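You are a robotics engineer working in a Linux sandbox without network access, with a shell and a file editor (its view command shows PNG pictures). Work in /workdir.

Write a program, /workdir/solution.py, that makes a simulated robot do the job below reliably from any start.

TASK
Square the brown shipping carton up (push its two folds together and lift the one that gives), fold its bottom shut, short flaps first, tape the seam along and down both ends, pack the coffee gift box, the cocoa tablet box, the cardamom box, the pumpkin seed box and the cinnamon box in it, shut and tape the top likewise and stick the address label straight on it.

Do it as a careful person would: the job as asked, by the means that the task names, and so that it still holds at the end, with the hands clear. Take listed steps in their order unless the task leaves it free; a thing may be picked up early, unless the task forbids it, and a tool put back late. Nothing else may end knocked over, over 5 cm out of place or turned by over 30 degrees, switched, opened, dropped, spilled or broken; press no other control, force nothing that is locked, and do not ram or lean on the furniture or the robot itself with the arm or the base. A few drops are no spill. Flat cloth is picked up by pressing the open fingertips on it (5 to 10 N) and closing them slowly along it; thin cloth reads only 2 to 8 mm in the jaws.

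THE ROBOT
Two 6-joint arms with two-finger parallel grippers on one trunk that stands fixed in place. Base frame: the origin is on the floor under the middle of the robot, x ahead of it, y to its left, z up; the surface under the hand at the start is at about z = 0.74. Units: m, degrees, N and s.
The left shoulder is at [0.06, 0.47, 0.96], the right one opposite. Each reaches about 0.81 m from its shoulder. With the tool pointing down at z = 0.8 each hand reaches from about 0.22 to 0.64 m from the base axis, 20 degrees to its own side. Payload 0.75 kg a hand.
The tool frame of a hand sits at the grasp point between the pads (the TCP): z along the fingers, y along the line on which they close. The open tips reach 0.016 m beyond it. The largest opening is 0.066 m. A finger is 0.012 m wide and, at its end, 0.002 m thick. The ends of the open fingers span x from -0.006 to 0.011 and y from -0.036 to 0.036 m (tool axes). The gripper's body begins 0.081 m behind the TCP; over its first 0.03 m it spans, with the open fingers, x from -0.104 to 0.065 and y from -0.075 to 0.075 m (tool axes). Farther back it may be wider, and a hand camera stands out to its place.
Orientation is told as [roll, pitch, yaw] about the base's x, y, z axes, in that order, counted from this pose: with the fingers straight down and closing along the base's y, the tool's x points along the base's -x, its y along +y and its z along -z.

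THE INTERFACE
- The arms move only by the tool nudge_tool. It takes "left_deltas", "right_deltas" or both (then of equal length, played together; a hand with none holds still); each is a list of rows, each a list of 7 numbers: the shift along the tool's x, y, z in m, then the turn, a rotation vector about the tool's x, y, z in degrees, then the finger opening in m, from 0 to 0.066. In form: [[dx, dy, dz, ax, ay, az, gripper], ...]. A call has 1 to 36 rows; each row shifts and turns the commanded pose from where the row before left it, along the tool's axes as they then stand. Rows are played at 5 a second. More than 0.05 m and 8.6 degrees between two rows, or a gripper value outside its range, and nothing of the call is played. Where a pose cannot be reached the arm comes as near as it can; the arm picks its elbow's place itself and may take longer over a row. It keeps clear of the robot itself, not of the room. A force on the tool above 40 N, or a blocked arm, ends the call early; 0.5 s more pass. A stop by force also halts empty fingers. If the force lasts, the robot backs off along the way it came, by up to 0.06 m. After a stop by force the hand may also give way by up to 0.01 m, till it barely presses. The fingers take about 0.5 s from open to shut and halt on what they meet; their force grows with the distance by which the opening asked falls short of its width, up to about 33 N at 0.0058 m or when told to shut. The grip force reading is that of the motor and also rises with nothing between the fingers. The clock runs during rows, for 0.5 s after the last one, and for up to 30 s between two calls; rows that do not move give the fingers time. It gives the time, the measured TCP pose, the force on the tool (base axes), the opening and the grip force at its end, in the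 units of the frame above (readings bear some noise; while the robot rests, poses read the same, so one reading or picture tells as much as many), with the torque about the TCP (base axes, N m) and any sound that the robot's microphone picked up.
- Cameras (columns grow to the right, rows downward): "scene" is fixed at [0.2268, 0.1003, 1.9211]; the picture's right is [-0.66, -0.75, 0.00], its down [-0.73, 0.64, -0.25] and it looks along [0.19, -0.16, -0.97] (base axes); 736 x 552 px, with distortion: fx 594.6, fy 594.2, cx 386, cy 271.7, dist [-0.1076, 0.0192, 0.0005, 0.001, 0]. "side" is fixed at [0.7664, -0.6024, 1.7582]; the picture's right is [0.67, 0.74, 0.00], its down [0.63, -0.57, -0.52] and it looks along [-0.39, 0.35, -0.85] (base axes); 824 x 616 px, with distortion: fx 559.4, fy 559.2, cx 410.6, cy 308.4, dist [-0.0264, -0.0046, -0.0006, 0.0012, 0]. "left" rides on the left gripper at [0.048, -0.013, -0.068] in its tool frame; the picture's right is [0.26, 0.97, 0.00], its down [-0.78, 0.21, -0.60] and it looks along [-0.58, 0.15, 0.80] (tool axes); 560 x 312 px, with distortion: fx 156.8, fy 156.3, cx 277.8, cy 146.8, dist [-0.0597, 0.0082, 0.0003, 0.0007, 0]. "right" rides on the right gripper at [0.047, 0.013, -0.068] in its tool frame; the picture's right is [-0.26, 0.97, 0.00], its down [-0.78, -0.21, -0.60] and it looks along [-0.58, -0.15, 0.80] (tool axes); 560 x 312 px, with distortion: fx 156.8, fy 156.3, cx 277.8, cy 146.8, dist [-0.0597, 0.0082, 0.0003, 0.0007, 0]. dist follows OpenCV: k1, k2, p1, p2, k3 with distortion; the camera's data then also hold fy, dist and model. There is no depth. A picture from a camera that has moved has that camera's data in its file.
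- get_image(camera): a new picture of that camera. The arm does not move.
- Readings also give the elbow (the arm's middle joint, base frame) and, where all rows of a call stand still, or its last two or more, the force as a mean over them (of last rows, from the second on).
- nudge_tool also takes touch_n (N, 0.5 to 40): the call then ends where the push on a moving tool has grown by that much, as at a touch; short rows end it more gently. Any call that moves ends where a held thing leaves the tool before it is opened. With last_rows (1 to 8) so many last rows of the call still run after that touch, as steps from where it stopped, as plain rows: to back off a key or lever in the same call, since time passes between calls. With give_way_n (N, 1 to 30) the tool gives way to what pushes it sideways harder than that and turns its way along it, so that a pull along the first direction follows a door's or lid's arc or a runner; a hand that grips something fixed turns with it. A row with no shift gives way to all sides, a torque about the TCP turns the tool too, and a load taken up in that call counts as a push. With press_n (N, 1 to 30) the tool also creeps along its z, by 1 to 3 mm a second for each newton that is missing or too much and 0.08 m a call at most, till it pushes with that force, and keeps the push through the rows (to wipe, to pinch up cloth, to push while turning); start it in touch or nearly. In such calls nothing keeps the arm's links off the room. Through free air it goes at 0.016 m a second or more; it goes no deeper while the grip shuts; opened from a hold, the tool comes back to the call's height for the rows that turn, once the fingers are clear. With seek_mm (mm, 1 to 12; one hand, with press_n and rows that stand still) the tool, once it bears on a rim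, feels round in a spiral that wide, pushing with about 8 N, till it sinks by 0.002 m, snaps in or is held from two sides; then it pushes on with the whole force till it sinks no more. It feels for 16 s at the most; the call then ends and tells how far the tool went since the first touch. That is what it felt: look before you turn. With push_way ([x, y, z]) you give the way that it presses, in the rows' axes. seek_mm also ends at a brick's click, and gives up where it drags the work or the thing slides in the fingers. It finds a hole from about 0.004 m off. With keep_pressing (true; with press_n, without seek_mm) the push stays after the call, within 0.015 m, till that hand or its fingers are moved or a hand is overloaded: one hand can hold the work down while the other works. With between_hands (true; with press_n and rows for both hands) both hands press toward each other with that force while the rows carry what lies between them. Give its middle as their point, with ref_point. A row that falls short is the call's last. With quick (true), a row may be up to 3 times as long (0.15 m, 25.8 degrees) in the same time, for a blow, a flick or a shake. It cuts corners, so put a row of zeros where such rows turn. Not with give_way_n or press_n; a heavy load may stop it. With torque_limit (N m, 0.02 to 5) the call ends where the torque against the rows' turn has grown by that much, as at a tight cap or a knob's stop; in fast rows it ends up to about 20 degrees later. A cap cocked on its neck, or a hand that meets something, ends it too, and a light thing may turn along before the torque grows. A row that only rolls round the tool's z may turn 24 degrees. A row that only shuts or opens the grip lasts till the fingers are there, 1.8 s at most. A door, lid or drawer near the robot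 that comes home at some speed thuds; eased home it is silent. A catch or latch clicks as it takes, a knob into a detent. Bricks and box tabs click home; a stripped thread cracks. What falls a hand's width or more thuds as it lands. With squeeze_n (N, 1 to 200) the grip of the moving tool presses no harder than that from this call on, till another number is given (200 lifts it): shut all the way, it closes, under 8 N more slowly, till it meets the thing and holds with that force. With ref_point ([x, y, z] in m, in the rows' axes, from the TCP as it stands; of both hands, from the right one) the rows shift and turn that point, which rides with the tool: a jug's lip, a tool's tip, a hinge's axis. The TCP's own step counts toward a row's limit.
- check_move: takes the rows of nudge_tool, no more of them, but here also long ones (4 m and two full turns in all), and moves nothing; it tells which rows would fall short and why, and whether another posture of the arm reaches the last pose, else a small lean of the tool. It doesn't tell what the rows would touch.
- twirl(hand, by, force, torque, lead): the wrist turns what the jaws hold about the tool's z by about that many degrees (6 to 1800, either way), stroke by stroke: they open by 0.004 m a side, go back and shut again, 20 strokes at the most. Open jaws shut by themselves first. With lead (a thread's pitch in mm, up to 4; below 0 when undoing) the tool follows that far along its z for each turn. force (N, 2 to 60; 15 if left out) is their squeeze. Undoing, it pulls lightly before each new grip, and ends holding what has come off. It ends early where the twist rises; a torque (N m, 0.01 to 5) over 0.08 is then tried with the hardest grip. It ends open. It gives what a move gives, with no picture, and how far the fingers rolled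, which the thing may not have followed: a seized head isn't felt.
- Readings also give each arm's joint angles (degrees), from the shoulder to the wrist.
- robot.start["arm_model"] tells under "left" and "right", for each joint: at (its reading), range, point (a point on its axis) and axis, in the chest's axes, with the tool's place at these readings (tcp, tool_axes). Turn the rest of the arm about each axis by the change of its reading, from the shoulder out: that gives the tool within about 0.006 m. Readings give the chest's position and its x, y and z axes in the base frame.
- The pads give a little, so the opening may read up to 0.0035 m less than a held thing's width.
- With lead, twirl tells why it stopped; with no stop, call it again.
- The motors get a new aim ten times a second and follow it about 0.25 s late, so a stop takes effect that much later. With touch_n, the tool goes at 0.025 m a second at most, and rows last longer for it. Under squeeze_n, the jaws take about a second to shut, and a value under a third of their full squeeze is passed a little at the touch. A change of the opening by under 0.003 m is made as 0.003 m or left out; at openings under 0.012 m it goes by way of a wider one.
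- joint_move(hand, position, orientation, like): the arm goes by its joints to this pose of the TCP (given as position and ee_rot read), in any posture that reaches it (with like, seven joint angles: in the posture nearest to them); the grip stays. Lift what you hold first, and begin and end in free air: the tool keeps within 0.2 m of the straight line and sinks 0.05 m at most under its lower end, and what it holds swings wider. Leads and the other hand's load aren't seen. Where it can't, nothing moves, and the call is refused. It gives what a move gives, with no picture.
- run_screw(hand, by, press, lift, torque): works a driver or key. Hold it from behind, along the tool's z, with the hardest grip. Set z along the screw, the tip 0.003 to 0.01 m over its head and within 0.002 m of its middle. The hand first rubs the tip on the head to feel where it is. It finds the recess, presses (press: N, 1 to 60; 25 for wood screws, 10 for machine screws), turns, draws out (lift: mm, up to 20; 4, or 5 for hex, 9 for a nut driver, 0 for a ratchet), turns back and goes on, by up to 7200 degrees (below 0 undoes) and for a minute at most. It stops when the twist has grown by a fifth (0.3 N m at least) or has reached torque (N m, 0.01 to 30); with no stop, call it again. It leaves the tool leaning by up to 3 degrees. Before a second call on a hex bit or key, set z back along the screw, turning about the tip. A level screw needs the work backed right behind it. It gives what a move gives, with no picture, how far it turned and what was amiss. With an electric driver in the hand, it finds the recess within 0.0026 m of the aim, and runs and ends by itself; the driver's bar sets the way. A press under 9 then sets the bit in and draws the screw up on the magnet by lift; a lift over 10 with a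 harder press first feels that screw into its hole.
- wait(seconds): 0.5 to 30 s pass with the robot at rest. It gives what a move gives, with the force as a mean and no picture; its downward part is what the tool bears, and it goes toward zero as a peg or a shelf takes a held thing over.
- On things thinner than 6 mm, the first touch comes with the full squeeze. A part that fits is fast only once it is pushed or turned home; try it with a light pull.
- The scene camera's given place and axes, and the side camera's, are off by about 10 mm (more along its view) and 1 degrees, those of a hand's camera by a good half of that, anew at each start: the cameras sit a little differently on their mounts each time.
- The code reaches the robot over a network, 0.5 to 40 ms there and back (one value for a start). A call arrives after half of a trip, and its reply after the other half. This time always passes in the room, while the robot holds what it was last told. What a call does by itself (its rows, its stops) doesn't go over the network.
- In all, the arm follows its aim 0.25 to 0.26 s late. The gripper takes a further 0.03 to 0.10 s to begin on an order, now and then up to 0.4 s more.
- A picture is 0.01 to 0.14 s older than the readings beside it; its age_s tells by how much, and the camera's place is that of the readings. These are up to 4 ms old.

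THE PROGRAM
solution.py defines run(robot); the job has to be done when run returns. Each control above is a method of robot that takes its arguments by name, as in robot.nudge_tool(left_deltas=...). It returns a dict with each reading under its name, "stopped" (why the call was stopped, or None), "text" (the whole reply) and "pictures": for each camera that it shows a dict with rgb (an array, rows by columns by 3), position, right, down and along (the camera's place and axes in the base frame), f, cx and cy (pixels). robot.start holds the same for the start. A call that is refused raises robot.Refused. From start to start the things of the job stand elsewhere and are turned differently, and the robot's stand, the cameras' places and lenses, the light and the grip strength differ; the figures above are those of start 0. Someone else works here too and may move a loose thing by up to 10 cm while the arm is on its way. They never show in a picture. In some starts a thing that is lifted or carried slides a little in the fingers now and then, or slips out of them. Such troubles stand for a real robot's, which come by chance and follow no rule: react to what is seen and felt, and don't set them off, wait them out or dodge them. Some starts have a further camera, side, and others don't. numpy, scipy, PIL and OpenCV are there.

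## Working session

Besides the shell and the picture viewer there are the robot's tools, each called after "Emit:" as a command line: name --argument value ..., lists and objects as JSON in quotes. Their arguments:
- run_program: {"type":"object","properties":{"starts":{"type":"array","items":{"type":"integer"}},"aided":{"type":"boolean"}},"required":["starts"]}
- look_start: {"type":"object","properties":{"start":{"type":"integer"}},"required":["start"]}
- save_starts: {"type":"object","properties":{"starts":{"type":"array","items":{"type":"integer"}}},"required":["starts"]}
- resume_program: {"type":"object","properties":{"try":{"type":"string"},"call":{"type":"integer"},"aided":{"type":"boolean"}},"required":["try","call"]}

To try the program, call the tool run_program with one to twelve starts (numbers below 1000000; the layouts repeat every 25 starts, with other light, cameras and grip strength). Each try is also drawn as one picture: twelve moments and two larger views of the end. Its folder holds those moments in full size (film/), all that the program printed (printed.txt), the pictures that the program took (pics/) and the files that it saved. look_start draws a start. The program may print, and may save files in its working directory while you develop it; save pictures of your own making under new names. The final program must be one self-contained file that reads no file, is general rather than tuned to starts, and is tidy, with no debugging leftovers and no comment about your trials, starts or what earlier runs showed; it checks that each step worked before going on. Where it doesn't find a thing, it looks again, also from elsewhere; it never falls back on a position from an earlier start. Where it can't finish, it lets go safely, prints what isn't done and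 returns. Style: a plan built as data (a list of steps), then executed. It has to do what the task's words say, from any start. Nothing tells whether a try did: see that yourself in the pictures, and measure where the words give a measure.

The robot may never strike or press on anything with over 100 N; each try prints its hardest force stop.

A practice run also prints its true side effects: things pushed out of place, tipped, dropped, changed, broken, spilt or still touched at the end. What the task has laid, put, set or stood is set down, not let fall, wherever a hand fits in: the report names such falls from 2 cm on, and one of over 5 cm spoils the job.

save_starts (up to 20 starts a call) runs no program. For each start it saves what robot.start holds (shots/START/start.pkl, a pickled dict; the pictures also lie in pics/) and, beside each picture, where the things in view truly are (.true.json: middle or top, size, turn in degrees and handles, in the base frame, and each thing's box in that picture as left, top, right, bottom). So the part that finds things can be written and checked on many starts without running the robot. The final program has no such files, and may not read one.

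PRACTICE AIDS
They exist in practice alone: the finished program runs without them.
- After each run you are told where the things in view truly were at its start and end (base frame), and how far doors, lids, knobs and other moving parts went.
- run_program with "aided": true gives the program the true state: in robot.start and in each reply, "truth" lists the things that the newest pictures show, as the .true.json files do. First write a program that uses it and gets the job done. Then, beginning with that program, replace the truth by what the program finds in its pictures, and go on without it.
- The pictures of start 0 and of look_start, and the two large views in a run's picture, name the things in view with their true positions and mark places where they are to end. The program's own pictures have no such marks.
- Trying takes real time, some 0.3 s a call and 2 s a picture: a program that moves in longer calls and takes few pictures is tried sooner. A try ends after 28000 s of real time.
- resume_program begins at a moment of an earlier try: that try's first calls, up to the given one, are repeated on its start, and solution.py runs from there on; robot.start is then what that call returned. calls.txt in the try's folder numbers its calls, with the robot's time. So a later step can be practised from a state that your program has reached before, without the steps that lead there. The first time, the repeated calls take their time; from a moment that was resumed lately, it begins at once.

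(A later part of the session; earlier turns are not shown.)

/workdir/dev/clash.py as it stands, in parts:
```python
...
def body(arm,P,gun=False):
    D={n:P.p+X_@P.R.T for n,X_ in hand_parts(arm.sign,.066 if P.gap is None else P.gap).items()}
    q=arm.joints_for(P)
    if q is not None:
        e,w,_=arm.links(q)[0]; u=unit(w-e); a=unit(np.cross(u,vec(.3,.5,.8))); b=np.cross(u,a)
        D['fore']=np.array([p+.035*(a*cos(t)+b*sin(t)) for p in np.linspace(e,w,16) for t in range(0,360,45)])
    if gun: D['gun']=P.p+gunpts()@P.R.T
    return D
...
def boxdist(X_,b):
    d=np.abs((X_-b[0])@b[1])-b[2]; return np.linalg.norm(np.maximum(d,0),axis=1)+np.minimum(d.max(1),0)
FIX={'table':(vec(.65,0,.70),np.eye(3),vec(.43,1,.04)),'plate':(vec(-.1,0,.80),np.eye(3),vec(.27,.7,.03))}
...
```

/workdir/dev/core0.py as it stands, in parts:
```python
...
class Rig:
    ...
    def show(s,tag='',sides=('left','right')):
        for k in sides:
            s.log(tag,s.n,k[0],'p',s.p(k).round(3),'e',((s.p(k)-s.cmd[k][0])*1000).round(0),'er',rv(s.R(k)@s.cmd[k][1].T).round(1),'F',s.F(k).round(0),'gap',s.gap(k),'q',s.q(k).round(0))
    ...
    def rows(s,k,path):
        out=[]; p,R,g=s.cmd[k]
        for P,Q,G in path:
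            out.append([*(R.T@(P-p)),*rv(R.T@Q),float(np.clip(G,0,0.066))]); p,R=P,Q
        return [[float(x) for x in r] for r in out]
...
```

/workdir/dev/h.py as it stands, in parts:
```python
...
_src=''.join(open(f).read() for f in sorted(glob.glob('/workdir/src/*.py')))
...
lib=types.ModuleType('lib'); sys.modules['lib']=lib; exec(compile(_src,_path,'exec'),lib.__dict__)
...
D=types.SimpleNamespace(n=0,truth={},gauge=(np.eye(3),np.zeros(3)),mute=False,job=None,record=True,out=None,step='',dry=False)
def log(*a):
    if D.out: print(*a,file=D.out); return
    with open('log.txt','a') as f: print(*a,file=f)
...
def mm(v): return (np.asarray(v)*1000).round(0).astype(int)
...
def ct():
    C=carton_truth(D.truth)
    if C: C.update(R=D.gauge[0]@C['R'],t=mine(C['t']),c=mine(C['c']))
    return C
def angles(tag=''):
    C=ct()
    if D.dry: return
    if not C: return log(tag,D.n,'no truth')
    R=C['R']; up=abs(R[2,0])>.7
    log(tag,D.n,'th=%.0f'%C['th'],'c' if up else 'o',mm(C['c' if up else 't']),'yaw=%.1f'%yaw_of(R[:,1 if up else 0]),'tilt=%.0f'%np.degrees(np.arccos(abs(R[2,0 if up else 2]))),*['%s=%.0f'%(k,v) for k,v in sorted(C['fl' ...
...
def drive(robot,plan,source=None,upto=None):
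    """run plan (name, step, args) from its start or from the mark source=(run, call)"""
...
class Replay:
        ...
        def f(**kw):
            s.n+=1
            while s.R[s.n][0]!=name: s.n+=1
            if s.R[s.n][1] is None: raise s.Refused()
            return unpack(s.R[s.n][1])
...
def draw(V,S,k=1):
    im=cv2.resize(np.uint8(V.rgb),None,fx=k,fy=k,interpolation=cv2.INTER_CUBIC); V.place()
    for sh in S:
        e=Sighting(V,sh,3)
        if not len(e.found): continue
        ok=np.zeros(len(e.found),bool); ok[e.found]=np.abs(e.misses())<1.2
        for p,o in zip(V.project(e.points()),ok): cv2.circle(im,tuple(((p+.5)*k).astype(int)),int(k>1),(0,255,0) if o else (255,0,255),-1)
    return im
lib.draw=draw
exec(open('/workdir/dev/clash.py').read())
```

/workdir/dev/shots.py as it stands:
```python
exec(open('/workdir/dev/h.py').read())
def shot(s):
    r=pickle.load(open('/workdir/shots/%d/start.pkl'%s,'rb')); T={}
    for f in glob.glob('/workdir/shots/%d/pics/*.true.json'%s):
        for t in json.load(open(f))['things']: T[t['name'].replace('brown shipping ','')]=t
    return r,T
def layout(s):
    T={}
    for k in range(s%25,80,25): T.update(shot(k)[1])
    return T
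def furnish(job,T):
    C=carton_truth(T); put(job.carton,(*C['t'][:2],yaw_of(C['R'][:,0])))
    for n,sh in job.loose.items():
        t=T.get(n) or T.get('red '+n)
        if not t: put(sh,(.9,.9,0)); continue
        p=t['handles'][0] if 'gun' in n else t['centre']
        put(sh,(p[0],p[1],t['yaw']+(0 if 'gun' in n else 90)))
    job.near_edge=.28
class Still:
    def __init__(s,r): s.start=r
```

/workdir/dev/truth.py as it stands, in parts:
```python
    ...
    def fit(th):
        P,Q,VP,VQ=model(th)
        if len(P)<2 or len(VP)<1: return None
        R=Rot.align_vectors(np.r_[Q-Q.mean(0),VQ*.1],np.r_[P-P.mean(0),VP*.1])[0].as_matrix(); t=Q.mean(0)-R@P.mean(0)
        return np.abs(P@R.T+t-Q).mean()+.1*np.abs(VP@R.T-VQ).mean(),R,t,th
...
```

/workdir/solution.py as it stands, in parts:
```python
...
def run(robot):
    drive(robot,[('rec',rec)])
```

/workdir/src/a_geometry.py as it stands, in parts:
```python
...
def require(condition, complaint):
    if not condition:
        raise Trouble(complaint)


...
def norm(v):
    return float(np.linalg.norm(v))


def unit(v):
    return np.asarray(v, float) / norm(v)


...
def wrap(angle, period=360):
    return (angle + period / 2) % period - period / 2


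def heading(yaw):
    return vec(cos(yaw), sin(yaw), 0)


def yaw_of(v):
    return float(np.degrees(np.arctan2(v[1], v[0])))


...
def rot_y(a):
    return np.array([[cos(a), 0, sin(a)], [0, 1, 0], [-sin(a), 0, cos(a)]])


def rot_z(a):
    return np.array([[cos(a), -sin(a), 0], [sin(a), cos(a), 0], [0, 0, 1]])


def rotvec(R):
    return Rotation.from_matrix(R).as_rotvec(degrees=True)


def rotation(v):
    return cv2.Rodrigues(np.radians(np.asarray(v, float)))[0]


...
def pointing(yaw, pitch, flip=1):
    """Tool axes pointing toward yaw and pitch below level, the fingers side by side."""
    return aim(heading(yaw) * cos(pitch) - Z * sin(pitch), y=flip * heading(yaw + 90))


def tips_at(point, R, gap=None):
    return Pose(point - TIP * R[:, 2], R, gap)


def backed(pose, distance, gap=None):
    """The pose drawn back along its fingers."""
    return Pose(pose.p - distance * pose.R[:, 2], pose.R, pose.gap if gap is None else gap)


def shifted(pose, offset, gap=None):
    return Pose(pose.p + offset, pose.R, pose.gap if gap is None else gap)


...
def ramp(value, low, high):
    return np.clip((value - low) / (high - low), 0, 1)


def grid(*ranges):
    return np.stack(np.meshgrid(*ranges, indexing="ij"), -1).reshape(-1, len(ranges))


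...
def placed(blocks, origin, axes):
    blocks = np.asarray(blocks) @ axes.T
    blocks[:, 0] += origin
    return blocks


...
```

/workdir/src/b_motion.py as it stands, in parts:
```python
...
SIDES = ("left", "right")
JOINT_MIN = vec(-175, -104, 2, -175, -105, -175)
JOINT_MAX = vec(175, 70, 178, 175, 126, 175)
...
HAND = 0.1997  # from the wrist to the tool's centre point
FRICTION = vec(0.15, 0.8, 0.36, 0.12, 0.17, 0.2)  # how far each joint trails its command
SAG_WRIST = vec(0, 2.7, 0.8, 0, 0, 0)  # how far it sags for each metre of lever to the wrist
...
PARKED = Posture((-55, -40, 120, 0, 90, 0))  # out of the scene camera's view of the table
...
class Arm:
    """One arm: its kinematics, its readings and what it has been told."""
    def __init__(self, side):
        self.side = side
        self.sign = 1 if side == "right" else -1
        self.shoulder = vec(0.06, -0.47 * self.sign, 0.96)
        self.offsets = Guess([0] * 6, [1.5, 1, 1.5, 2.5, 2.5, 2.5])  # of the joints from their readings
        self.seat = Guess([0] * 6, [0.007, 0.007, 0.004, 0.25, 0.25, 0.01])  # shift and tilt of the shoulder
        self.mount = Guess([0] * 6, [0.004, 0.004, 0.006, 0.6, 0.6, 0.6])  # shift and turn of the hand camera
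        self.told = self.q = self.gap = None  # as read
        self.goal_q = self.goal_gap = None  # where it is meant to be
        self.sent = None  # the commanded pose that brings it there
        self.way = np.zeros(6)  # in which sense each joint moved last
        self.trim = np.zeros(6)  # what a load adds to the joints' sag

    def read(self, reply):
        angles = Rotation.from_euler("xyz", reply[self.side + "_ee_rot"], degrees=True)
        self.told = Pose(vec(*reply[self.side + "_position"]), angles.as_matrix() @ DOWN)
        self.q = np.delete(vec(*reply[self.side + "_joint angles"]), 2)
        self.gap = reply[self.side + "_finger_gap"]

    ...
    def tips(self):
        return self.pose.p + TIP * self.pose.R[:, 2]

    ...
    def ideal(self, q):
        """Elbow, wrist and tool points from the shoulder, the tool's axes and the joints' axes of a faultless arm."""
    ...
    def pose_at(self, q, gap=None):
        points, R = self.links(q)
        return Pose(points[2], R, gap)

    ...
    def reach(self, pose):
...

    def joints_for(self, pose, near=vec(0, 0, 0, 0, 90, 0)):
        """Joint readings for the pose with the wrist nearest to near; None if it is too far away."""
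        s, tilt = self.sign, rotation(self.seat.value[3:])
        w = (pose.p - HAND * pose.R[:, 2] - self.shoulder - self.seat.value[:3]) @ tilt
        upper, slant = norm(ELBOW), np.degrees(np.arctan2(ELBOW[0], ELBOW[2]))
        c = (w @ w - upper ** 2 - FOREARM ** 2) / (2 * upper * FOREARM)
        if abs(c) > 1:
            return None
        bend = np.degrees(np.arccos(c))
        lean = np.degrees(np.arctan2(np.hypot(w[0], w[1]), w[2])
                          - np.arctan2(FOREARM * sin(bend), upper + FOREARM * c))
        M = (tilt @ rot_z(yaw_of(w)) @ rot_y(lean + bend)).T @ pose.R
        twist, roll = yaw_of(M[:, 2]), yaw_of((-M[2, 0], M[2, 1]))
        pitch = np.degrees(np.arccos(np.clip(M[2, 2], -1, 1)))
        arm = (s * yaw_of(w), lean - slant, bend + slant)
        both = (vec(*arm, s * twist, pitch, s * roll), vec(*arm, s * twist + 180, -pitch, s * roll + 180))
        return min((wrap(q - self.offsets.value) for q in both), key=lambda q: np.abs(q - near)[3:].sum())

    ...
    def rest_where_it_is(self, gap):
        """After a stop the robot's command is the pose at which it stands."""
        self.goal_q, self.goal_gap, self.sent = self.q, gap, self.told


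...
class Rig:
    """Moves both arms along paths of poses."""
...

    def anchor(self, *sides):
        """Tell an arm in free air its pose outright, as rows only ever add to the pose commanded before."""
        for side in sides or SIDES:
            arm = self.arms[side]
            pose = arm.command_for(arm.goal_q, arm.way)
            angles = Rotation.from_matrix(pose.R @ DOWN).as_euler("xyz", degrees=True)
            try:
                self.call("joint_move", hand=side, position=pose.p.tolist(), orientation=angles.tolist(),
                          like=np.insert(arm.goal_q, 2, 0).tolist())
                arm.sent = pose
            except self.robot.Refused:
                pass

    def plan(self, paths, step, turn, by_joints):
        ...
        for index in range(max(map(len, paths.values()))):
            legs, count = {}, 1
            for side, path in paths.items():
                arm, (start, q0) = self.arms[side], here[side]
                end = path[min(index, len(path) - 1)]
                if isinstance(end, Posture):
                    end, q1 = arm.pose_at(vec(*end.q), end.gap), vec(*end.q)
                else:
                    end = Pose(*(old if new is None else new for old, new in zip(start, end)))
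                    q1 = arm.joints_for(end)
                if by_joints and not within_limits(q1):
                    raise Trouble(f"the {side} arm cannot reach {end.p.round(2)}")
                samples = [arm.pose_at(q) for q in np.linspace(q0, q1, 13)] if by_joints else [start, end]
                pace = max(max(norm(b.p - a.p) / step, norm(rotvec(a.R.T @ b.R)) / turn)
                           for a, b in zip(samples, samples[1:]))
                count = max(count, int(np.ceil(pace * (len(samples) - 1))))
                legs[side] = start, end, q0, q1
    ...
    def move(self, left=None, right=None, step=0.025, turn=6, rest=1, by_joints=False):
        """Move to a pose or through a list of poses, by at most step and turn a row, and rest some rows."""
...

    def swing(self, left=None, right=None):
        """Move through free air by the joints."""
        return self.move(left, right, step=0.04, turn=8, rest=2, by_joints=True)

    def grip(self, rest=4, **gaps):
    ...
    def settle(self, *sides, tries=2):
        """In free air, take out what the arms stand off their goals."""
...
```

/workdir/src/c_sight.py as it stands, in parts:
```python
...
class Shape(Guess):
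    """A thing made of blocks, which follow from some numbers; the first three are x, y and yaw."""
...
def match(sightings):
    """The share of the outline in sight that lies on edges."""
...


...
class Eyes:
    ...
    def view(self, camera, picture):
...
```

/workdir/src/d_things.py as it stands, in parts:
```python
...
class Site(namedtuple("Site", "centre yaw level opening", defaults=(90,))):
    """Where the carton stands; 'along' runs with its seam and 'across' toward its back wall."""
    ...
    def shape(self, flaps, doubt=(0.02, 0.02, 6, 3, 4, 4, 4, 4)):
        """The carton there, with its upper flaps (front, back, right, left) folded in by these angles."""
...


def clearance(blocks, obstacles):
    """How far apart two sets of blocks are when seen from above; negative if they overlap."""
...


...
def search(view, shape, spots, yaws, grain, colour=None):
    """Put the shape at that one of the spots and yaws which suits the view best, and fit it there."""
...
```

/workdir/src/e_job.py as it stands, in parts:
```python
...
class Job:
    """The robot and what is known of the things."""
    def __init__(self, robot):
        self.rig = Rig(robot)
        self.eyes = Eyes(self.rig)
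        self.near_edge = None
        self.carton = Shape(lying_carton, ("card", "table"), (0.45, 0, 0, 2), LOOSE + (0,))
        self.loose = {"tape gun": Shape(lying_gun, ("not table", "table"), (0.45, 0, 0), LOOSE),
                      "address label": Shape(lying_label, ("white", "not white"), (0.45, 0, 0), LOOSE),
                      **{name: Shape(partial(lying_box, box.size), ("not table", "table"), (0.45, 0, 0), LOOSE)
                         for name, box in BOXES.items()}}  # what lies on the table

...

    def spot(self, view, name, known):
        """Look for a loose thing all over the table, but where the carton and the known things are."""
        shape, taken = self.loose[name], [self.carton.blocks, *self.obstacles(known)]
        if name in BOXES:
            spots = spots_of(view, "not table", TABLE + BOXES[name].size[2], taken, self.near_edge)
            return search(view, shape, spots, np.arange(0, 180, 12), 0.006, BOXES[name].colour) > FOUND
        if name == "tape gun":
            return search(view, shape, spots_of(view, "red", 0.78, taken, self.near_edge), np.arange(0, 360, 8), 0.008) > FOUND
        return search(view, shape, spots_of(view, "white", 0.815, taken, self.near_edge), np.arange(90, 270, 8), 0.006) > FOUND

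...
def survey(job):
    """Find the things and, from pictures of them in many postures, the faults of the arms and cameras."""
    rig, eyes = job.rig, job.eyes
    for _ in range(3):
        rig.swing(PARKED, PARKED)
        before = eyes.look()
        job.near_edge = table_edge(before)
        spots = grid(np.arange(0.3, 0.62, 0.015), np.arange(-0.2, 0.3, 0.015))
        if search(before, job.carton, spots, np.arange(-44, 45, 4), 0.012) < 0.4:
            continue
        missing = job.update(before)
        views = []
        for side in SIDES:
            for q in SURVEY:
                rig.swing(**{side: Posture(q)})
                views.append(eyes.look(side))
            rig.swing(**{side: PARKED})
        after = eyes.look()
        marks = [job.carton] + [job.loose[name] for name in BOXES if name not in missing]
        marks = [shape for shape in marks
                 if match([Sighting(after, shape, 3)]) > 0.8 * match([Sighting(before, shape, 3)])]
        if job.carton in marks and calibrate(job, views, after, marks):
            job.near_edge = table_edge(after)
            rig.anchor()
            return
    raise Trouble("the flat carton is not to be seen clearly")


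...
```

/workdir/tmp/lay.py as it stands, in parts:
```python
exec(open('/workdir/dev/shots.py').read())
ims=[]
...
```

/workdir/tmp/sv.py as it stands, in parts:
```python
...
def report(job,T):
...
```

View /workdir/tmp/m.png

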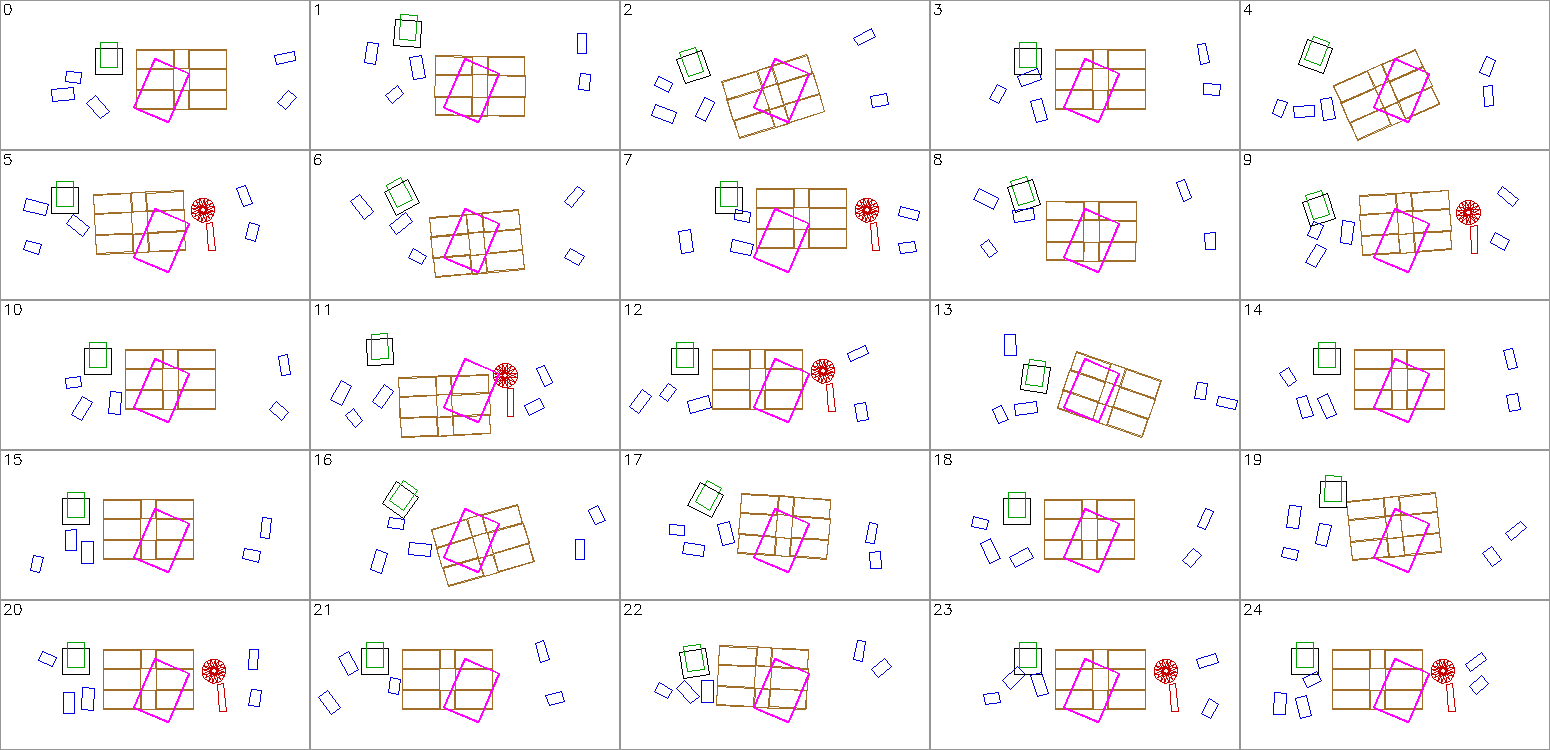

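```bash
cd /workdir; python - <<'E'
p='src/b_motion.py'; s=open(p).read()
s=s.replace('''        self.trim = np.zeros(6)  # what a load adds to the joints' sag
''','''        self.trim = np.zeros(6)  # what a load adds to the joints' sag
        self.adrift = False  # whether the robot's command may differ from the one sent
''')
s=s.replace('''    def anchor(self, *sides):
        """Tell an arm in free air its pose outright, as rows only ever add to the pose commanded before."""
        for side in sides or SIDES:
            arm = self.arms[side]
            pose''','''    def anchor(self, side):
        """Tell an arm in free air its pose outright, as rows only ever add to the pose commanded before."""
        arm = self.arms[side]
        if arm.adrift:
            pose''')
s=s.replace("                arm.sent = pose\n","                arm.sent, arm.adrift = pose, False\n")
s=s.replace("self.goal_q, self.goal_gap, self.sent = self.q, gap, self.told","self.goal_q, self.goal_gap, self.sent, self.adrift = self.q, gap, self.told, True")
s=s.replace('''        return self.move(left, right, step=0.04, turn=8, rest=2, by_joints=True)
''','''        stopped = self.move(left, right, step=0.04, turn=8, rest=2, by_joints=True)
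        require(not stopped, f"an arm was stopped on its way: {stopped}")
        for side, path in zip(SIDES, (left, right)):
            if path is not None:
                self.anchor(side)

    def follow(self, pairs, **pace):
        """Move both hands through a list of pairs of poses."""
        return self.move(*map(list, zip(*pairs)), **pace)

    def back_off(self, distance, gap=None):
        self.move(*(backed(arm.goal, distance, gap) for arm in self.arms.values()))
''')
open(p,'w').write(s)
p='src/e_job.py'; s=open(p).read()
s=s.replace("            rig.anchor()\n","")
s=s.replace('''        self.near_edge = None
''','''        self.near_edge = None
        self.site = None  # of the carton, once it stands
''')
s=s.replace('''    def spot(self''','''    def room_for(self, site):
        """The nearest site to that one at which the carton is clear of the loose things."""
        blocks, obstacles = site.shape((0,) * 4).blocks, self.obstacles(self.loose)
        shift = min(grid(np.arange(-0.03, 0.035, 0.01), np.arange(-0.08, 0.125, 0.01), [0]),
                    key=lambda v: norm(v) - 5 * min(clearance(placed(blocks, v, np.eye(3)), obstacles), 0.015))
        return site._replace(centre=site.centre + shift)

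    def inspect(self, expected):
        """Look at the carton from above and from both hands, and fit its expected shape to what they show."""
        self.rig.swing(*(Pose(vec(0.29, -0.02 - 0.33 * arm.sign, 1.09), rot_z(80 * arm.sign) @ DOWN, OPEN)
                         for arm in self.rig.arms.values()))
        views = [self.eyes.look(camera) for camera in ("scene", *SIDES)]
        near = np.arange(-0.12, 0.125, 0.01)
        search(views[0], expected, grid(near, near) + expected.value[:2], expected.yaw + np.arange(-32, 33, 4), 0.01)
        sightings = fit([(view, expected) for view in views], [expected, *(view.guesses[-1] for view in views[1:])], (10, 5, 3))
        report(self, expected, views, sightings)
        require(match(sightings) > 0.4, "the carton does not look as it should")
        self.carton = expected
        return expected.value

    def inspect_at(self, site, flaps, *doubt):
        """Inspect the standing carton; returns the angles of its upper flaps."""
        x, y, yaw, opening, *flaps = self.inspect(site.shape(flaps, *doubt))
        self.site = Site(vec(x, y, 0), yaw, site.level, opening)
        return vec(*flaps)

    def spot(self''')
open(p,'w').write(s)
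p='dev/h.py'; s=open(p).read()
s=s.replace("exec(open('/workdir/dev/clash.py').read())","""def report(job,shape,views,sightings):
    C=ct(); v=shape.value; e=''
    if C:
        up=abs(C['R'][2,0])>.7; e='err %s yaw %.1f th %.1f'%(mm(v[:2]-C['c' if up else 't'][:2]),wrap(v[2]-yaw_of(C['R'][:,1 if up else 0]),180),v[3]-C['th'])
    log('  seen',D.n,mm(v[:2]),v[2:].round(0).astype(int),e,'match',*['%.2f'%match([s]) for s in sightings])
    if D.record: cv2.imwrite('fit%03d.jpg'%D.n,np.vstack([cv2.resize(draw(views[0],[shape]),(560,420))]+[draw(V,[shape]) for V in views[1:]])[:,:,::-1])
lib.report=report
exec(open('/workdir/dev/clash.py').read())""")
open(p,'w').write(s)
p='dev/shots.py'; s=open(p).read()
s=s.replace("        if not t: put(sh,(.9,.9,0)); continue","        if not t: put(sh,(.39,job.carton.value[1]-.415,3) if 'gun' in n else (.9,.9,0)); continue")
s=s.replace("(0 if 'gun' in n else 90)","(0 if 'gun' in n else 270)")
open(p,'w').write(s)
E
cat > src/f_square.py <<'E'


# --------------------------------------------------------------------------- squaring the carton up

def open_carton(job):
    """Push the folds of the flat carton together and lift the right one, so that the creases give."""
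    rig = job.rig
    rig.swing(PARKED, PARKED)
    origin, axes = job.carton.centre, rot_z(job.carton.yaw)
    shift = np.clip(origin[1] + 0.06, 0.02, 0.15)  # lets both hands reach when the walls stand
    outward = max(0.42 - origin[0], 0)  # leaves room for a hand at the near flaps

    def hand(way, y, z, lean, x):
        return tips_at(origin + axes @ vec(x - 0.015, way * y, TABLE + z),
                       axes @ aim(vec(0, -way * sin(lean), -cos(lean)), x=way * Y), 0.04)

    def at_folds(out, left_z, right_z, lean=15):
        return hand(1, LENGTH / 2 + out, left_z, lean, 0), hand(-1, LENGTH / 2 + WIDTH + out, right_z, 15, 0)

    def opened(angle, x, slack=0):
        slid, share = shift * ramp(angle, 30, 90), ramp(angle, 35, 85)
        return (hand(1, LENGTH / 2 + 0.002 + slack - slid, 0.001, np.clip(angle - 40, 15, 47), x),
                hand(-1, LENGTH / 2 + WIDTH * cos(angle) + 0.004 + slid, WIDTH * sin(angle) - 0.035 * share, 15 + 10 * share, x))

    rig.swing(*at_folds(-0.01, 0.15, 0.15, 5))
    rig.move(*at_folds(-0.005, 0.03, 0.035, 5))
    rig.settle()
    rig.follow([at_folds(0, 0.018, 0.022, 5), at_folds(0.017, 0.015, 0.018, 5), at_folds(0.017, -0.002, -0.002, 5),
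                at_folds(-0.012, -0.002, 0.001)], step=0.005, rest=3)
    angles('push')
    rig.follow([at_folds(-0.012 - 0.2 * z, -0.002, 0.002 + z) for z in (0.012, 0.024, 0.036, 0.048)], step=0.003)
    angles('lift')
    rig.follow([opened(angle, outward * ramp(angle, 35, 85)) for angle in range(25, 96, 10)], step=0.008)
    angles('top')
    rig.follow([opened(angle, outward, 0.02) for angle in (80, 65, 50, 35)], step=0.012)
    angles('back')
    rig.back_off(0.15)
    *_, opening = job.inspect(Shape(lying_carton, ("card", "table"), (*(origin + outward * axes[:, 0])[:2], job.carton.yaw, 24),
                                    LOOSE + (12,)))
    require(opening > 15, "the carton has stayed flat")


def stand_carton_up(job):
    """Take the carton by its upper bottom flap and stand it on its top flaps."""
    rig, (_, _, yaw, opening) = job.rig, job.carton.value
    origin, axes = job.carton.centre + TABLE * Z, rot_z(yaw)
    site = job.room_for(Site(vec(0.41, -0.04, 0), 105, ON_FLAPS, opening))
    edge, grip = (LONG_HINGE + FLAP) * X, vec(-0.101, -WIDTH / 2 * cos(opening), SHEET + WIDTH * sin(opening))

    def raised(angle, pitch, gap=0):
        return Pose(origin + axes @ (edge + rot_y(angle) @ (grip - edge)), axes @ rot_y(pitch) @ aim(heading(25), y=-Z), gap)

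    def carried(angle, lift):
        pose, share = raised(angle, max(angle, 32)), ramp(angle, 24, 80)
        offset = site.at(0, WIDTH / 2, -grip[0]) - raised(90, 90).p
        return Pose(pose.p + offset * share + lift * Z, rot_z((site.yaw - 90 - yaw) * share) @ pose.R, 0)

    ready = backed(raised(0, 45, OPEN), 0.06)
    rig.swing(PARKED, shifted(ready, 0.08 * Z))
    rig.move(right=ready)
    rig.settle("right")
    rig.move(right=[raised(0, 45, OPEN), raised(8, 40, 0.05), raised(16, 34, 0.03), raised(24, 32)], step=0.012, rest=4)
    angles('pinch %.4f'%rig.right.gap)
    require(0.001 < rig.right.gap < 0.006, "the flap is not between the fingers")
    rig.move(right=[carried(angle, 0.03 * ramp(angle, 40, 80)) for angle in (40, 55, 70, 80, 90)], step=0.015, turn=4)
    angles('hang')
    rig.move(right=carried(90, -0.006), step=0.005)
    rig.grip(right=0.03)
    angles('down')
    rig.move(right=backed(rig.right.goal, 0.09))
    job.inspect_at(site, (0,) * 4, (0.02, 0.02, 6, 8, 4, 4, 4, 4))


def pinching_short_flaps(site, up, gap):
    return [Pose(site.at(way * LENGTH / 2, way * 0.01, up), aim(site.across * sin(tilt) - Z * cos(tilt), x=-site.across), gap)
            for way, tilt in ((1, 12), (-1, 18))]


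def pinch_flaps(rig, pinching):
    """Bring both hands down over two standing flaps and close them."""
    rig.swing(*(backed(pose, 0.07) for pose in pinching(0.113, 0.04)))
    rig.settle()
    rig.move(*pinching(0.113, 0.04), step=0.012)
    rig.grip(left=0, right=0)
    require(all(0.001 < arm.gap < 0.006 for arm in rig.arms.values()), "a flap is not between the fingers")


def set_down(rig, pinching):
    rig.move(*pinching(0.106, 0), step=0.005)
    rig.grip(left=0.03, right=0.03)
    rig.back_off(0.07)


def square_carton(job):
    """Hold the carton by its short flaps and bend it past square, as it springs back."""
    rig = job.rig
    pinch_flaps(rig, partial(pinching_short_flaps, job.site))
    square = job.room_for(Site(vec(0.41, -0.015, 0), 92, ON_FLAPS))
    past = job.room_for(Site(square.centre, 88, ON_FLAPS, 143))
    stages = [vec(*site.centre, site.yaw, site.opening) for site in (job.site, square, past, square)]
    for one, other in zip(stages, stages[1:]):
        rig.follow([pinching_short_flaps(Site(v[:3], v[3], ON_FLAPS, v[4]), 0.128, 0) for v in np.linspace(one, other, 5)],
                   step=0.012, turn=5)
        angles('stage')
    set_down(rig, partial(pinching_short_flaps, square))
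    job.inspect_at(square._replace(opening=86), (0,) * 4, (0.02, 0.02, 6, 10, 4, 4, 4, 4))
    require(abs(job.site.opening - 90) < 12, "the carton is not square")
E
cat > src/g_fold.py <<'E'


# --------------------------------------------------------------------------- folding flaps

WORK_SITE = Site(vec(0.42, -0.03, 0), 157, ON_FLAPS)


def on_flap(hinge, outward, angle, radius, off):
    """A point so far off the outer face of a flap that is folded in by that angle."""
    return hinge + radius * (Z * cos(angle) - outward * sin(angle)) + (off + SHEET / 2) * (outward * cos(angle) + Z * sin(angle))


def on_short_flap(site, way, angle, radius, pitch, off=0, across=0, gap=0, flip=-1):
    """Fingertips on the short flap at the left hand's end (way 1) or at the right hand's (way -1)."""
    point = on_flap(site.at(way * LENGTH / 2, across, SHORT_HINGE), way * site.along, angle, radius,
                    off + 0.005 * abs(sin(pitch - angle)))
    return tips_at(point, pointing(yaw_of(-way * site.along), pitch, flip), gap)


def come_down_to(rig, poses, height=0.06):
    rig.swing(*(shifted(pose, height * Z) for pose in poses))
    rig.move(*poses)
    rig.settle()


def fold_bottom_short_flaps(job):
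    """Fold both short flaps in, and then far down into the carton so that they stay level."""
    rig, site = job.rig, job.site

    def astride(angle, off=0):
        """One finger stays outside the front flap and so keeps the carton square."""
        return [on_short_flap(site, way, angle, 0.065, 70, off, -WIDTH / 2, 0.03, 1) for way in (1, -1)]

    def midway(angle, radius, pitch, off=0):
        return [on_short_flap(site, way, angle, radius, pitch, off) for way in (1, -1)]

    come_down_to(rig, astride(0, 0.025))
    rig.follow([astride(angle) for angle in (0, 15, 30, 45, 60, 75, 88)], step=0.006)
    angles('in')
    rig.follow([astride(angle) for angle in (70, 50, 30, 15)], step=0.012)
    rig.back_off(0.07)
    angles('out')
    come_down_to(rig, midway(30, 0.06, 68, 0.012))
    stroke = [midway(*stage) for stage in ((50, 0.06, 72), (70, 0.06, 78), (90, 0.055, 82), (110, 0.05, 86),
                                           (140, 0.045, 92), (160, 0.045, 98), (175, 0.045, 103), (190, 0.045, 104))]
    rig.follow(stroke, step=0.007)
    angles('deep')
    rig.follow(stroke[4::-1], step=0.012)
    rig.back_off(0.08)
    flaps = job.inspect_at(site._replace(opening=90), (0, 0, 90, 90))


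def pinching_long_flaps(site, up, gap):
    return [Pose(site.at(way * along, way * WIDTH / 2, up), aim(-Z * cos(tilt) - site.along * sin(tilt), x=way * site.along), gap)
            for way, along, tilt in ((1, 0.042, 30), (-1, 0.03, 8))]


def turn_carton(job):
    """Turn the carton by its long flaps till its seam lies as the tape gun can run."""
    rig, start, end = job.rig, job.site, job.room_for(WORK_SITE)
    pinch_flaps(rig, partial(pinching_long_flaps, start))
    rig.follow([pinching_long_flaps(Site(v[:3], v[3], ON_FLAPS), 0.129, 0)
                for v in np.linspace((*start.centre, start.yaw), (*end.centre, end.yaw), 6)], step=0.012, turn=5)
    set_down(rig, partial(pinching_long_flaps, end))
    job.inspect_at(end, (0, 0, 90, 90))
    require(abs(job.site.yaw - end.yaw) < 8, "the carton has not turned")


def leaning(site, back, out):
    """The left hand's axes, with its wrist by these angles toward the robot's end of the seam and toward the back wall."""
    return aim(-Z - tan(back) * site.along - tan(out) * site.across, y=site.across)


def on_long_flaps(site, angle, radius=0.062, off=0):
    out = np.interp(angle, (0, 45, 90), (28, 24, 14))
    back, front = (on_flap(site.at(0, way * WIDTH / 2, LONG_HINGE), way * site.across, angle, radius, off + 0.003) for way in (1, -1))
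    return tips_at(back, leaning(site, 35, out), 0), tips_at(front, pointing(site.yaw - 90, 82 - out), 0)


def on_seam(site, up, along=0, across=0, gap=0.05, back=48, out=0):
    """The left fingertips on both sides of the seam."""
    return tips_at(site.at(along, across, LONG_HINGE + up), leaning(site, back, out), gap)


def fold_long_flaps(job):
    """Fold both long flaps down, and leave the left hand holding them."""
    rig, site = job.rig, job.site
    come_down_to(rig, on_long_flaps(site, 0, off=0.018))
    rig.follow([on_long_flaps(site, angle) for angle in (0, 15, 30, 45, 60, 75, 90, 100)], step=0.006)
    angles('long')
    hold_seam(job)


def hold_seam(job):
    rig, site = job.rig, job.site
    aside = tips_at(site.at(-0.035, -0.045, LONG_HINGE - 0.015), pointing(site.yaw - 90, 60), 0)
    rig.move(on_seam(site, -0.015, 0, 0.02, 0, 40, 14), aside, step=0.006)
    rig.move(left=on_seam(site, -0.005, 0, 0, 0.05, 44, 14), step=0.006, rest=3)
    rig.move(left=on_seam(site, -0.027), step=0.006)
    rig.move(right=backed(aside, 0.12), step=0.015)
    log('tips',mm(rig.left.tips-site.at(0,0,LONG_HINGE)))
    require(rig.left.tips[2] < site.level + LONG_HINGE + 0.012, "the long flaps do not lie flat")
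E
cat > src/z_plan.py <<'E'


# --------------------------------------------------------------------------- the plan

PLAN = [("survey", survey),
        ("open", open_carton),
        ("stand", stand_carton_up),
        ("square", square_carton),
        ("shorts", fold_bottom_short_flaps),
        ("turn", turn_carton),
        ("longs", fold_long_flaps)]
E
cat > tools/dry2.py <<'E'
"""kinematic dry run of the PLAN over layouts: python tools/dry2.py FROMSTEP(report) starts..."""
import warnings; warnings.simplefilter('ignore')
exec(open('/workdir/dev/shots.py').read())
class Mock:
    class Refused(Exception): pass
    def __init__(s,start): s.start=start
    def out(s,**k):
        r=dict(s.start,stopped=None,text='',pictures={})
        for side,a in s.job.rig.arms.items():
            pts,R,_=a.ideal(a.goal_q); r[side+'_position']=list(a.shoulder+pts[2]); r[side+'_ee_rot']=list(Rotation.from_matrix(R@DOWN).as_euler('xyz',degrees=True))
            r[side+'_joint angles']=list(np.insert(a.goal_q,2,0)); r[side+'_finger_gap']=a.goal_gap
        return r
    nudge_tool=joint_move=wait=out
D.record=False; D.dry=True; D.out=open(os.devnull,'w'); lib.require=lambda c,m:None
def dryinspect(s,e,*a,**k):
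    class Done(Exception): pass
    def look(*a): raise Done
    s.eyes.look=look
    try: _insp(s,e,*a,**k)
    except Done: pass
    s.carton=e; return e.value
_insp=Job.inspect; Job.inspect=dryinspect
if os.path.exists('/workdir/dev/drypatch.py'): exec(open('/workdir/dev/drypatch.py').read())
ROWS=[]; _play=Rig.play
def play(s,rows):
    n=len(next(iter(rows.values()))); ln=[f.lineno for f in traceback.extract_stack() if f.filename==_path and f.name not in('move','swing','follow','play','grip','back_off','come_down_to')][-1]
    for i in range(n): ROWS.append((ln,{k:rows[k][i] if k in rows else (a.goal_q,a.goal_gap) for k,a in s.arms.items()},set(rows),getattr(D.job,'gun_pose',None)))
    return _play(s,rows)
Rig.play=play
LINES=_src.splitlines()
def obst(job):
    O=dict(FIX)
    for n,B in zip(job.loose,job.obstacles(job.loose)):
        for i,b in enumerate(B[[0,1,3]] if len(B)>3 else B):
            h=np.linalg.norm(b[1:],axis=1); O[n[:5]+str(i)]=(b[0],(b[1:]/h[:,None]).T,h)
    return O
def check(job,name,O,W,s):
    arms=job.rig.arms
    def note(key,v,txt):
        if (name,key) not in W or v<W[name,key][0]: W[name,key]=(v,s,txt)
    for ln,row,moving,gun in ROWS[::2]:
        B={}
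        for k,a in arms.items():
            q,gap=row[k]; P=a.pose_at(q,gap); B[k]=body(a,P,gun is not None and k=='right')
            if k not in moving: continue
            note(k[0]+' reach',-a.reach(P)*1000,ln); m=np.minimum(q-JOINT_MIN,JOINT_MAX-q); note(k[0]+' limit',m.min(),'%d q%d'%(ln,m.argmin()+1))
            for part,x in B[k].items():
                for m,b in O.items():
                    if (m=='table' and part in('tip','finger','gun')) or np.linalg.norm(b[0]-P.p)>.45 and m not in FIX: continue
                    if part in('tip','finger','gun') and (m[:4] in name or m[:4]=='tape' and 'gun' in name): continue
                    note(k[0]+' obst',boxdist(x,b).min()*1000,'%d %s-%s'%(ln,part,m))
        L,R=(np.vstack(list(B[k].values())) for k in SIDES)
        if L[:,1].min()-R[:,1].max()<.06: note('hands',cKDTree(L).query(R,distance_upper_bound=.06)[0].min()*1000,ln)
LIM={'reach':-565,'limit':5,'obst':10,'hands':12}
if __name__=='__main__':
    names=sys.argv[1].split(','); W={}
    for s in map(int,sys.argv[2:] or range(25)):
        M=Mock(shot(s)[0]); D.job=M.job=job=Job(M); furnish(job,layout(s)); job.rig.swing(PARKED,PARKED)
        for name,step,*args in PLAN[1:]:
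            del ROWS[:]; O=obst(job)
            try: step(job,*args)
            except Trouble as e: print(s,name,e,[f.lineno for f in traceback.extract_tb(e.__traceback__)][1:3]); break
            if name in names or names==['all']: check(job,name,O,W,s)
            if name==names[-1]: break
    for (name,key),(v,s,txt) in W.items():
        if v<LIM[key.split()[-1]]: print('%-8s %-8s %5.0f start %2d %s | %s'%(name,key,v,s,txt,LINES[int(str(txt).split()[0])-1].strip()[:70]))
E
time python tools/dry2.py all 0 4 5 7 11 13 16 22 24
```

```text
Traceback (most recent call last):
  File "/workdir/tools/dry2.py", line 58, in <module>
    M=Mock(shot(s)[0]); D.job=M.job=job=Job(M); furnish(job,layout(s)); job.rig.swing(PARKED,PARKED)
                                                                        ~~~~~~~~~~~~~^^^^^^^^^^^^^^^
  File "/workdir/tmp/lib_8091.py", line 403, in swing
    stopped = self.move(left, right, step=0.04, turn=8, rest=2, by_joints=True)
  File "/workdir/tmp/lib_8091.py", line 399, in move
    return self.play({side: part + part[-1:] * rest for side, part in rows.items()})
           ~~~~~~~~~^^^^^^^^^^^^^^^^^^^^^^^^^^^^^^^^^^^^^^^^^^^^^^^^^^^^^^^^^^^^^^^^
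  File "/workdir/tools/dry2.py", line 26, in play
    n=len(next(iter(rows.values()))); ln=[f.lineno for f in traceback.extract_stack() if f.filename==_path and f.name not in('move','swing','follow','play','grip','back_off','come_down_to')][-1]
                                         ~~~~~~~~~~~~~~~~~~~~~~~~~~~~~~~~~~~~~~~~~~~~~~~~~~~~~~~~~~~~~~~~~~~~~~~~~~~~~~~~~~~~~~~~~~~~~~~~~~~~~~~~~~~~~~~~~~~~~~~~~~~~~~~~~~~~~~~~~~~~~~~~~~~~~^^^^
IndexError: list index out of range

real	0m0.653s
user	0m0.630s
sys	0m0.132s
```

```bash
cd /workdir; sed -i "s/ln=\[f.lineno for f in traceback.extract_stack() if\(.*\)\]\[-1\]/ln=([0]+[f.lineno for f in traceback.extract_stack() if\1])[-1]/" tools/dry2.py; time python tools/dry2.py all 0 4 5 7 11 13 16 22 24
```

```text
0 turn the right arm cannot reach [ 0.33 -0.04  1.06] [1112, 1025]
4 turn the right arm cannot reach [ 0.33 -0.04  1.06] [1112, 1025]
5 turn the right arm cannot reach [ 0.33 -0.04  1.06] [1112, 1025]
7 turn the left arm cannot follow the way to [ 0.49 -0.    1.  ] [1113, 411]
11 stand the right arm cannot follow the way to [ 0.49 -0.01  1.01] [1009, 398]
13 turn the right arm cannot reach [ 0.33 -0.04  1.06] [1112, 1025]
16 stand the right arm cannot follow the way to [ 0.4  -0.1   0.99] [1009, 398]
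22 turn the right arm cannot reach [ 0.33 -0.04  1.06] [1112, 1025]
24 square the right arm cannot reach [ 0.41 -0.06  1.06] [1041, 1025]
open     l reach   -600 start  7 969 | rig.swing(*at_folds(-0.01, 0.15, 0.15, 5))
open     l obst     -29 start 13 979 cam-addre0 | rig.follow([opened(angle, outward, 0.02) for angle in (80, 65, 50, 35)
open     r reach   -602 start  4 981 | rig.back_off(0.15)
stand    r reach   -596 start 24 1014 | rig.move(right=backed(rig.right.goal, 0.09))
stand    r obst      -0 start 13 1006 rail-plate | rig.move(right=[raised(0, 45, OPEN), raised(8, 40, 0.05), raised(16, 3
square   l reach   -587 start  7 1046 | rig.follow([pinching_short_flaps(Site(v[:3], v[3], ON_FLAPS, v[4]), 0.
square   r reach   -603 start  5 1025 | rig.swing(*(backed(pose, 0.07) for pose in pinching(0.113, 0.04)))
shorts   l reach   -586 start  7 1097 | rig.follow(stroke, step=0.007)
shorts   hands        0 start  7 1089 | rig.follow([astride(angle) for angle in (0, 15, 30, 45, 60, 75, 88)], 
real	0m22.782s
user	0m22.638s
sys	0m0.316s
```

```bash
cd /workdir; python - <<'E'
p='src/b_motion.py'; s=open(p).read()
s=s.replace('''    def joints_for(self''','''    def eased(self, pose):
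        """The pose, leaned about its fingertips as far toward the shoulder as it takes to reach it."""
        if self.reach(pose) <= REACH:
            return pose
        fingers, length = pose.R[:, 2], HAND + TIP
        tips = pose.p + TIP * fingers
        ray = tips - self.shoulder - self.seat.value[:3]
        most = np.arccos(min((ray @ ray + length ** 2 - REACH ** 2) / (2 * norm(ray) * length), 1))
        lean = np.degrees(np.arccos(fingers @ unit(ray)) - most)
        return tips_at(tips, rotation(lean * unit(np.cross(fingers, ray))) @ pose.R, pose.gap)

    def joints_for(self''')
s=s.replace("FRICTION = ","REACH = 0.565  # the wrist is kept this near to the shoulder\nFRICTION = ",1)
s=s.replace("end = Pose(*(old if new is None else new for old, new in zip(start, end)))","end = arm.eased(Pose(*(old if new is None else new for old, new in zip(start, end))))")
open(p,'w').write(s)
p='src/f_square.py'; s=open(p).read()
s=s.replace('''        return (hand(1, LENGTH / 2 + 0.002 + slack - slid, 0.001, np.clip(angle - 40, 15, 47), x),
                hand(-1, LENGTH / 2 + WIDTH * cos(angle) + 0.004 + slid, WIDTH * sin(angle) - 0.035 * share, 15 + 10 * share, x))''',
'''        return (hand(1, LENGTH / 2 - 0.06 * share * cos(angle) + slack - slid, 0.06 * share * sin(angle), 15 + 13 * share, x),
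                hand(-1, LENGTH / 2 + WIDTH * cos(angle) + 0.002 + slid, WIDTH * sin(angle) - 0.02 * share, 15 + 5 * share, x))''')
s=s.replace("outward = max(0.42 - origin[0], 0)","outward = max(0.335 - (origin + axes @ vec(-0.1, -0.076, 0))[0], 0)")
s=s.replace("rig.swing(*at_folds(-0.01, 0.15, 0.15, 5))","rig.swing(*at_folds(-0.01, 0.12, 0.12, 5))")
open(p,'w').write(s)
p='src/g_fold.py'; s=open(p).read()
s=s.replace("across=0, gap=0, flip=-1):","across=0, gap=0):").replace("pitch, flip), gap)","pitch, -1), gap)").replace("-WIDTH / 2, 0.03, 1)","-WIDTH / 2, 0.03)")
s=s.replace("(-1, 0.03, 8))","(-1, 0.03, 0))")
open(p,'w').write(s)
p='tools/dry2.py'; s=open(p).read()
s=s.replace("LINES=","""_eased=Arm.eased; EAS=[]
def eased(s,P):
    Q=_eased(s,P); ln=([0]+[f.lineno for f in traceback.extract_stack() if f.filename==_path and f.name not in('move','swing','follow','plan','grip','back_off','come_down_to')])[-1]
    EAS.append((s.side[0],ln,norm(rotvec(P.R.T@Q.R)))); return Q
Arm.eased=eased
LINES=""",1)
s=s.replace("    for ln,row,moving,gun in ROWS[::2]:","    for k,ln,a in EAS: note('%s%d ease'%(k,ln),-a,ln)\n    for ln,row,moving,gun in ROWS[::2]:")
s=s.replace("del ROWS[:];","del ROWS[:],EAS[:];").replace("LIM={'reach':-565,","LIM={'ease':-6,'reach':-580,")
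open(p,'w').write(s)
E
time python tools/dry2.py all 0 4 5 7 11 13 16 22 24
```

```text
open     l981 ease    -8 start  7 981 | rig.swing(*at_folds(-0.01, 0.12, 0.12, 5))
open     l obst     -16 start 22 984 tip-coffe0 | rig.follow([at_folds(0, 0.018, 0.022, 5), at_folds(0.017, 0.015, 0.018
stand    r1021 ease   -19 start 11 1021 | rig.move(right=[carried(angle, 0.03 * ramp(angle, 40, 80)) for angle i
stand    r1023 ease   -16 start 11 1023 | rig.move(right=carried(90, -0.006), step=0.005)
square   r1037 ease   -28 start 11 1037 | rig.swing(*(backed(pose, 0.07) for pose in pinching(0.113, 0.04)))
square   r1039 ease   -19 start 11 1039 | rig.move(*pinching(0.113, 0.04), step=0.012)
square   l1058 ease    -6 start  7 1058 | rig.follow([pinching_short_flaps(Site(v[:3], v[3], ON_FLAPS, v[4]), 0.
square   r1058 ease   -21 start 11 1058 | rig.follow([pinching_short_flaps(Site(v[:3], v[3], ON_FLAPS, v[4]), 0.
shorts   l1109 ease    -6 start  7 1109 | rig.follow(stroke, step=0.007)
turn     l1037 ease   -10 start  7 1037 | rig.swing(*(backed(pose, 0.07) for pose in pinching(0.113, 0.04)))
turn     r1037 ease    -7 start 11 1037 | rig.swing(*(backed(pose, 0.07) for pose in pinching(0.113, 0.04)))
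turn     l1039 ease   -10 start  7 1039 | rig.move(*pinching(0.113, 0.04), step=0.012)
turn     l1125 ease   -11 start  7 1125 | rig.follow([pinching_long_flaps(Site(v[:3], v[3], ON_FLAPS), 0.129, 0)
turn     r1125 ease    -6 start 11 1125 | rig.follow([pinching_long_flaps(Site(v[:3], v[3], ON_FLAPS), 0.129, 0)
turn     r1047 ease    -8 start 11 1047 | rig.back_off(0.07)
longs    hands        2 start 24 1160 | rig.move(on_seam(site, -0.015, 0, 0.02, 0, 40, 14), aside, step=0.006)
real	0m36.716s
user	0m36.676s
sys	0m0.212s
```

```bash
cd /workdir; sed -i 's/rig.move(on_seam(site, -0.015, 0, 0.02, 0, 40, 14), aside/rig.move(on_seam(site, -0.015, 0.02, 0.02, 0, 40, 14), aside/; s/rig.move(left=on_seam(site, -0.005, 0, 0, 0.05, 44, 14)/rig.move(left=on_seam(site, -0.005, 0.03, 0, 0.05, 44, 14)/' src/g_fold.py
python - <<'E'
p='/workdir/src/g_fold.py'; s=open(p).read()
s=s.replace('''    rig.move(left=on_seam(site, -0.027), step=0.006)
    rig.move(right=backed(aside, 0.12), step=0.015)
''','''    rig.move(left=on_seam(site, -0.022, 0.03), step=0.006)
    rig.move(right=backed(aside, 0.12), step=0.015)
    rig.move(left=on_seam(site, -0.027), step=0.006)
''')
open(p,'w').write(s)
E
python tools/dry2.py longs 0; cat > solution.py <<'E'
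exec(open('/workdir/dev/h.py').read())
def run(robot):
    drive(robot,PLAN)
E
cat tools/last.sh tools/log.sh
```

```text
longs    hands        1 start  0 1160 | rig.move(on_seam(site, -0.015, 0.02, 0.02, 0, 40, 14), aside, step=0.0
#!/bin/bash
ls -d /workdir/runs/*/ | sort -V | tail -1
#!/bin/bash
d=$(/workdir/tools/last.sh); cat $d/log.txt | grep -v "${1:-warn}" | sed 's/array//g; s/top=\[ *-\?0\. *-\?0\. *-\?1\.\]//; s/  */ /g; s/(the readings.*//; s/[()]//g; s/\. / /g; s/\.\]/]/g' | cut -c1-${W:-140}
```

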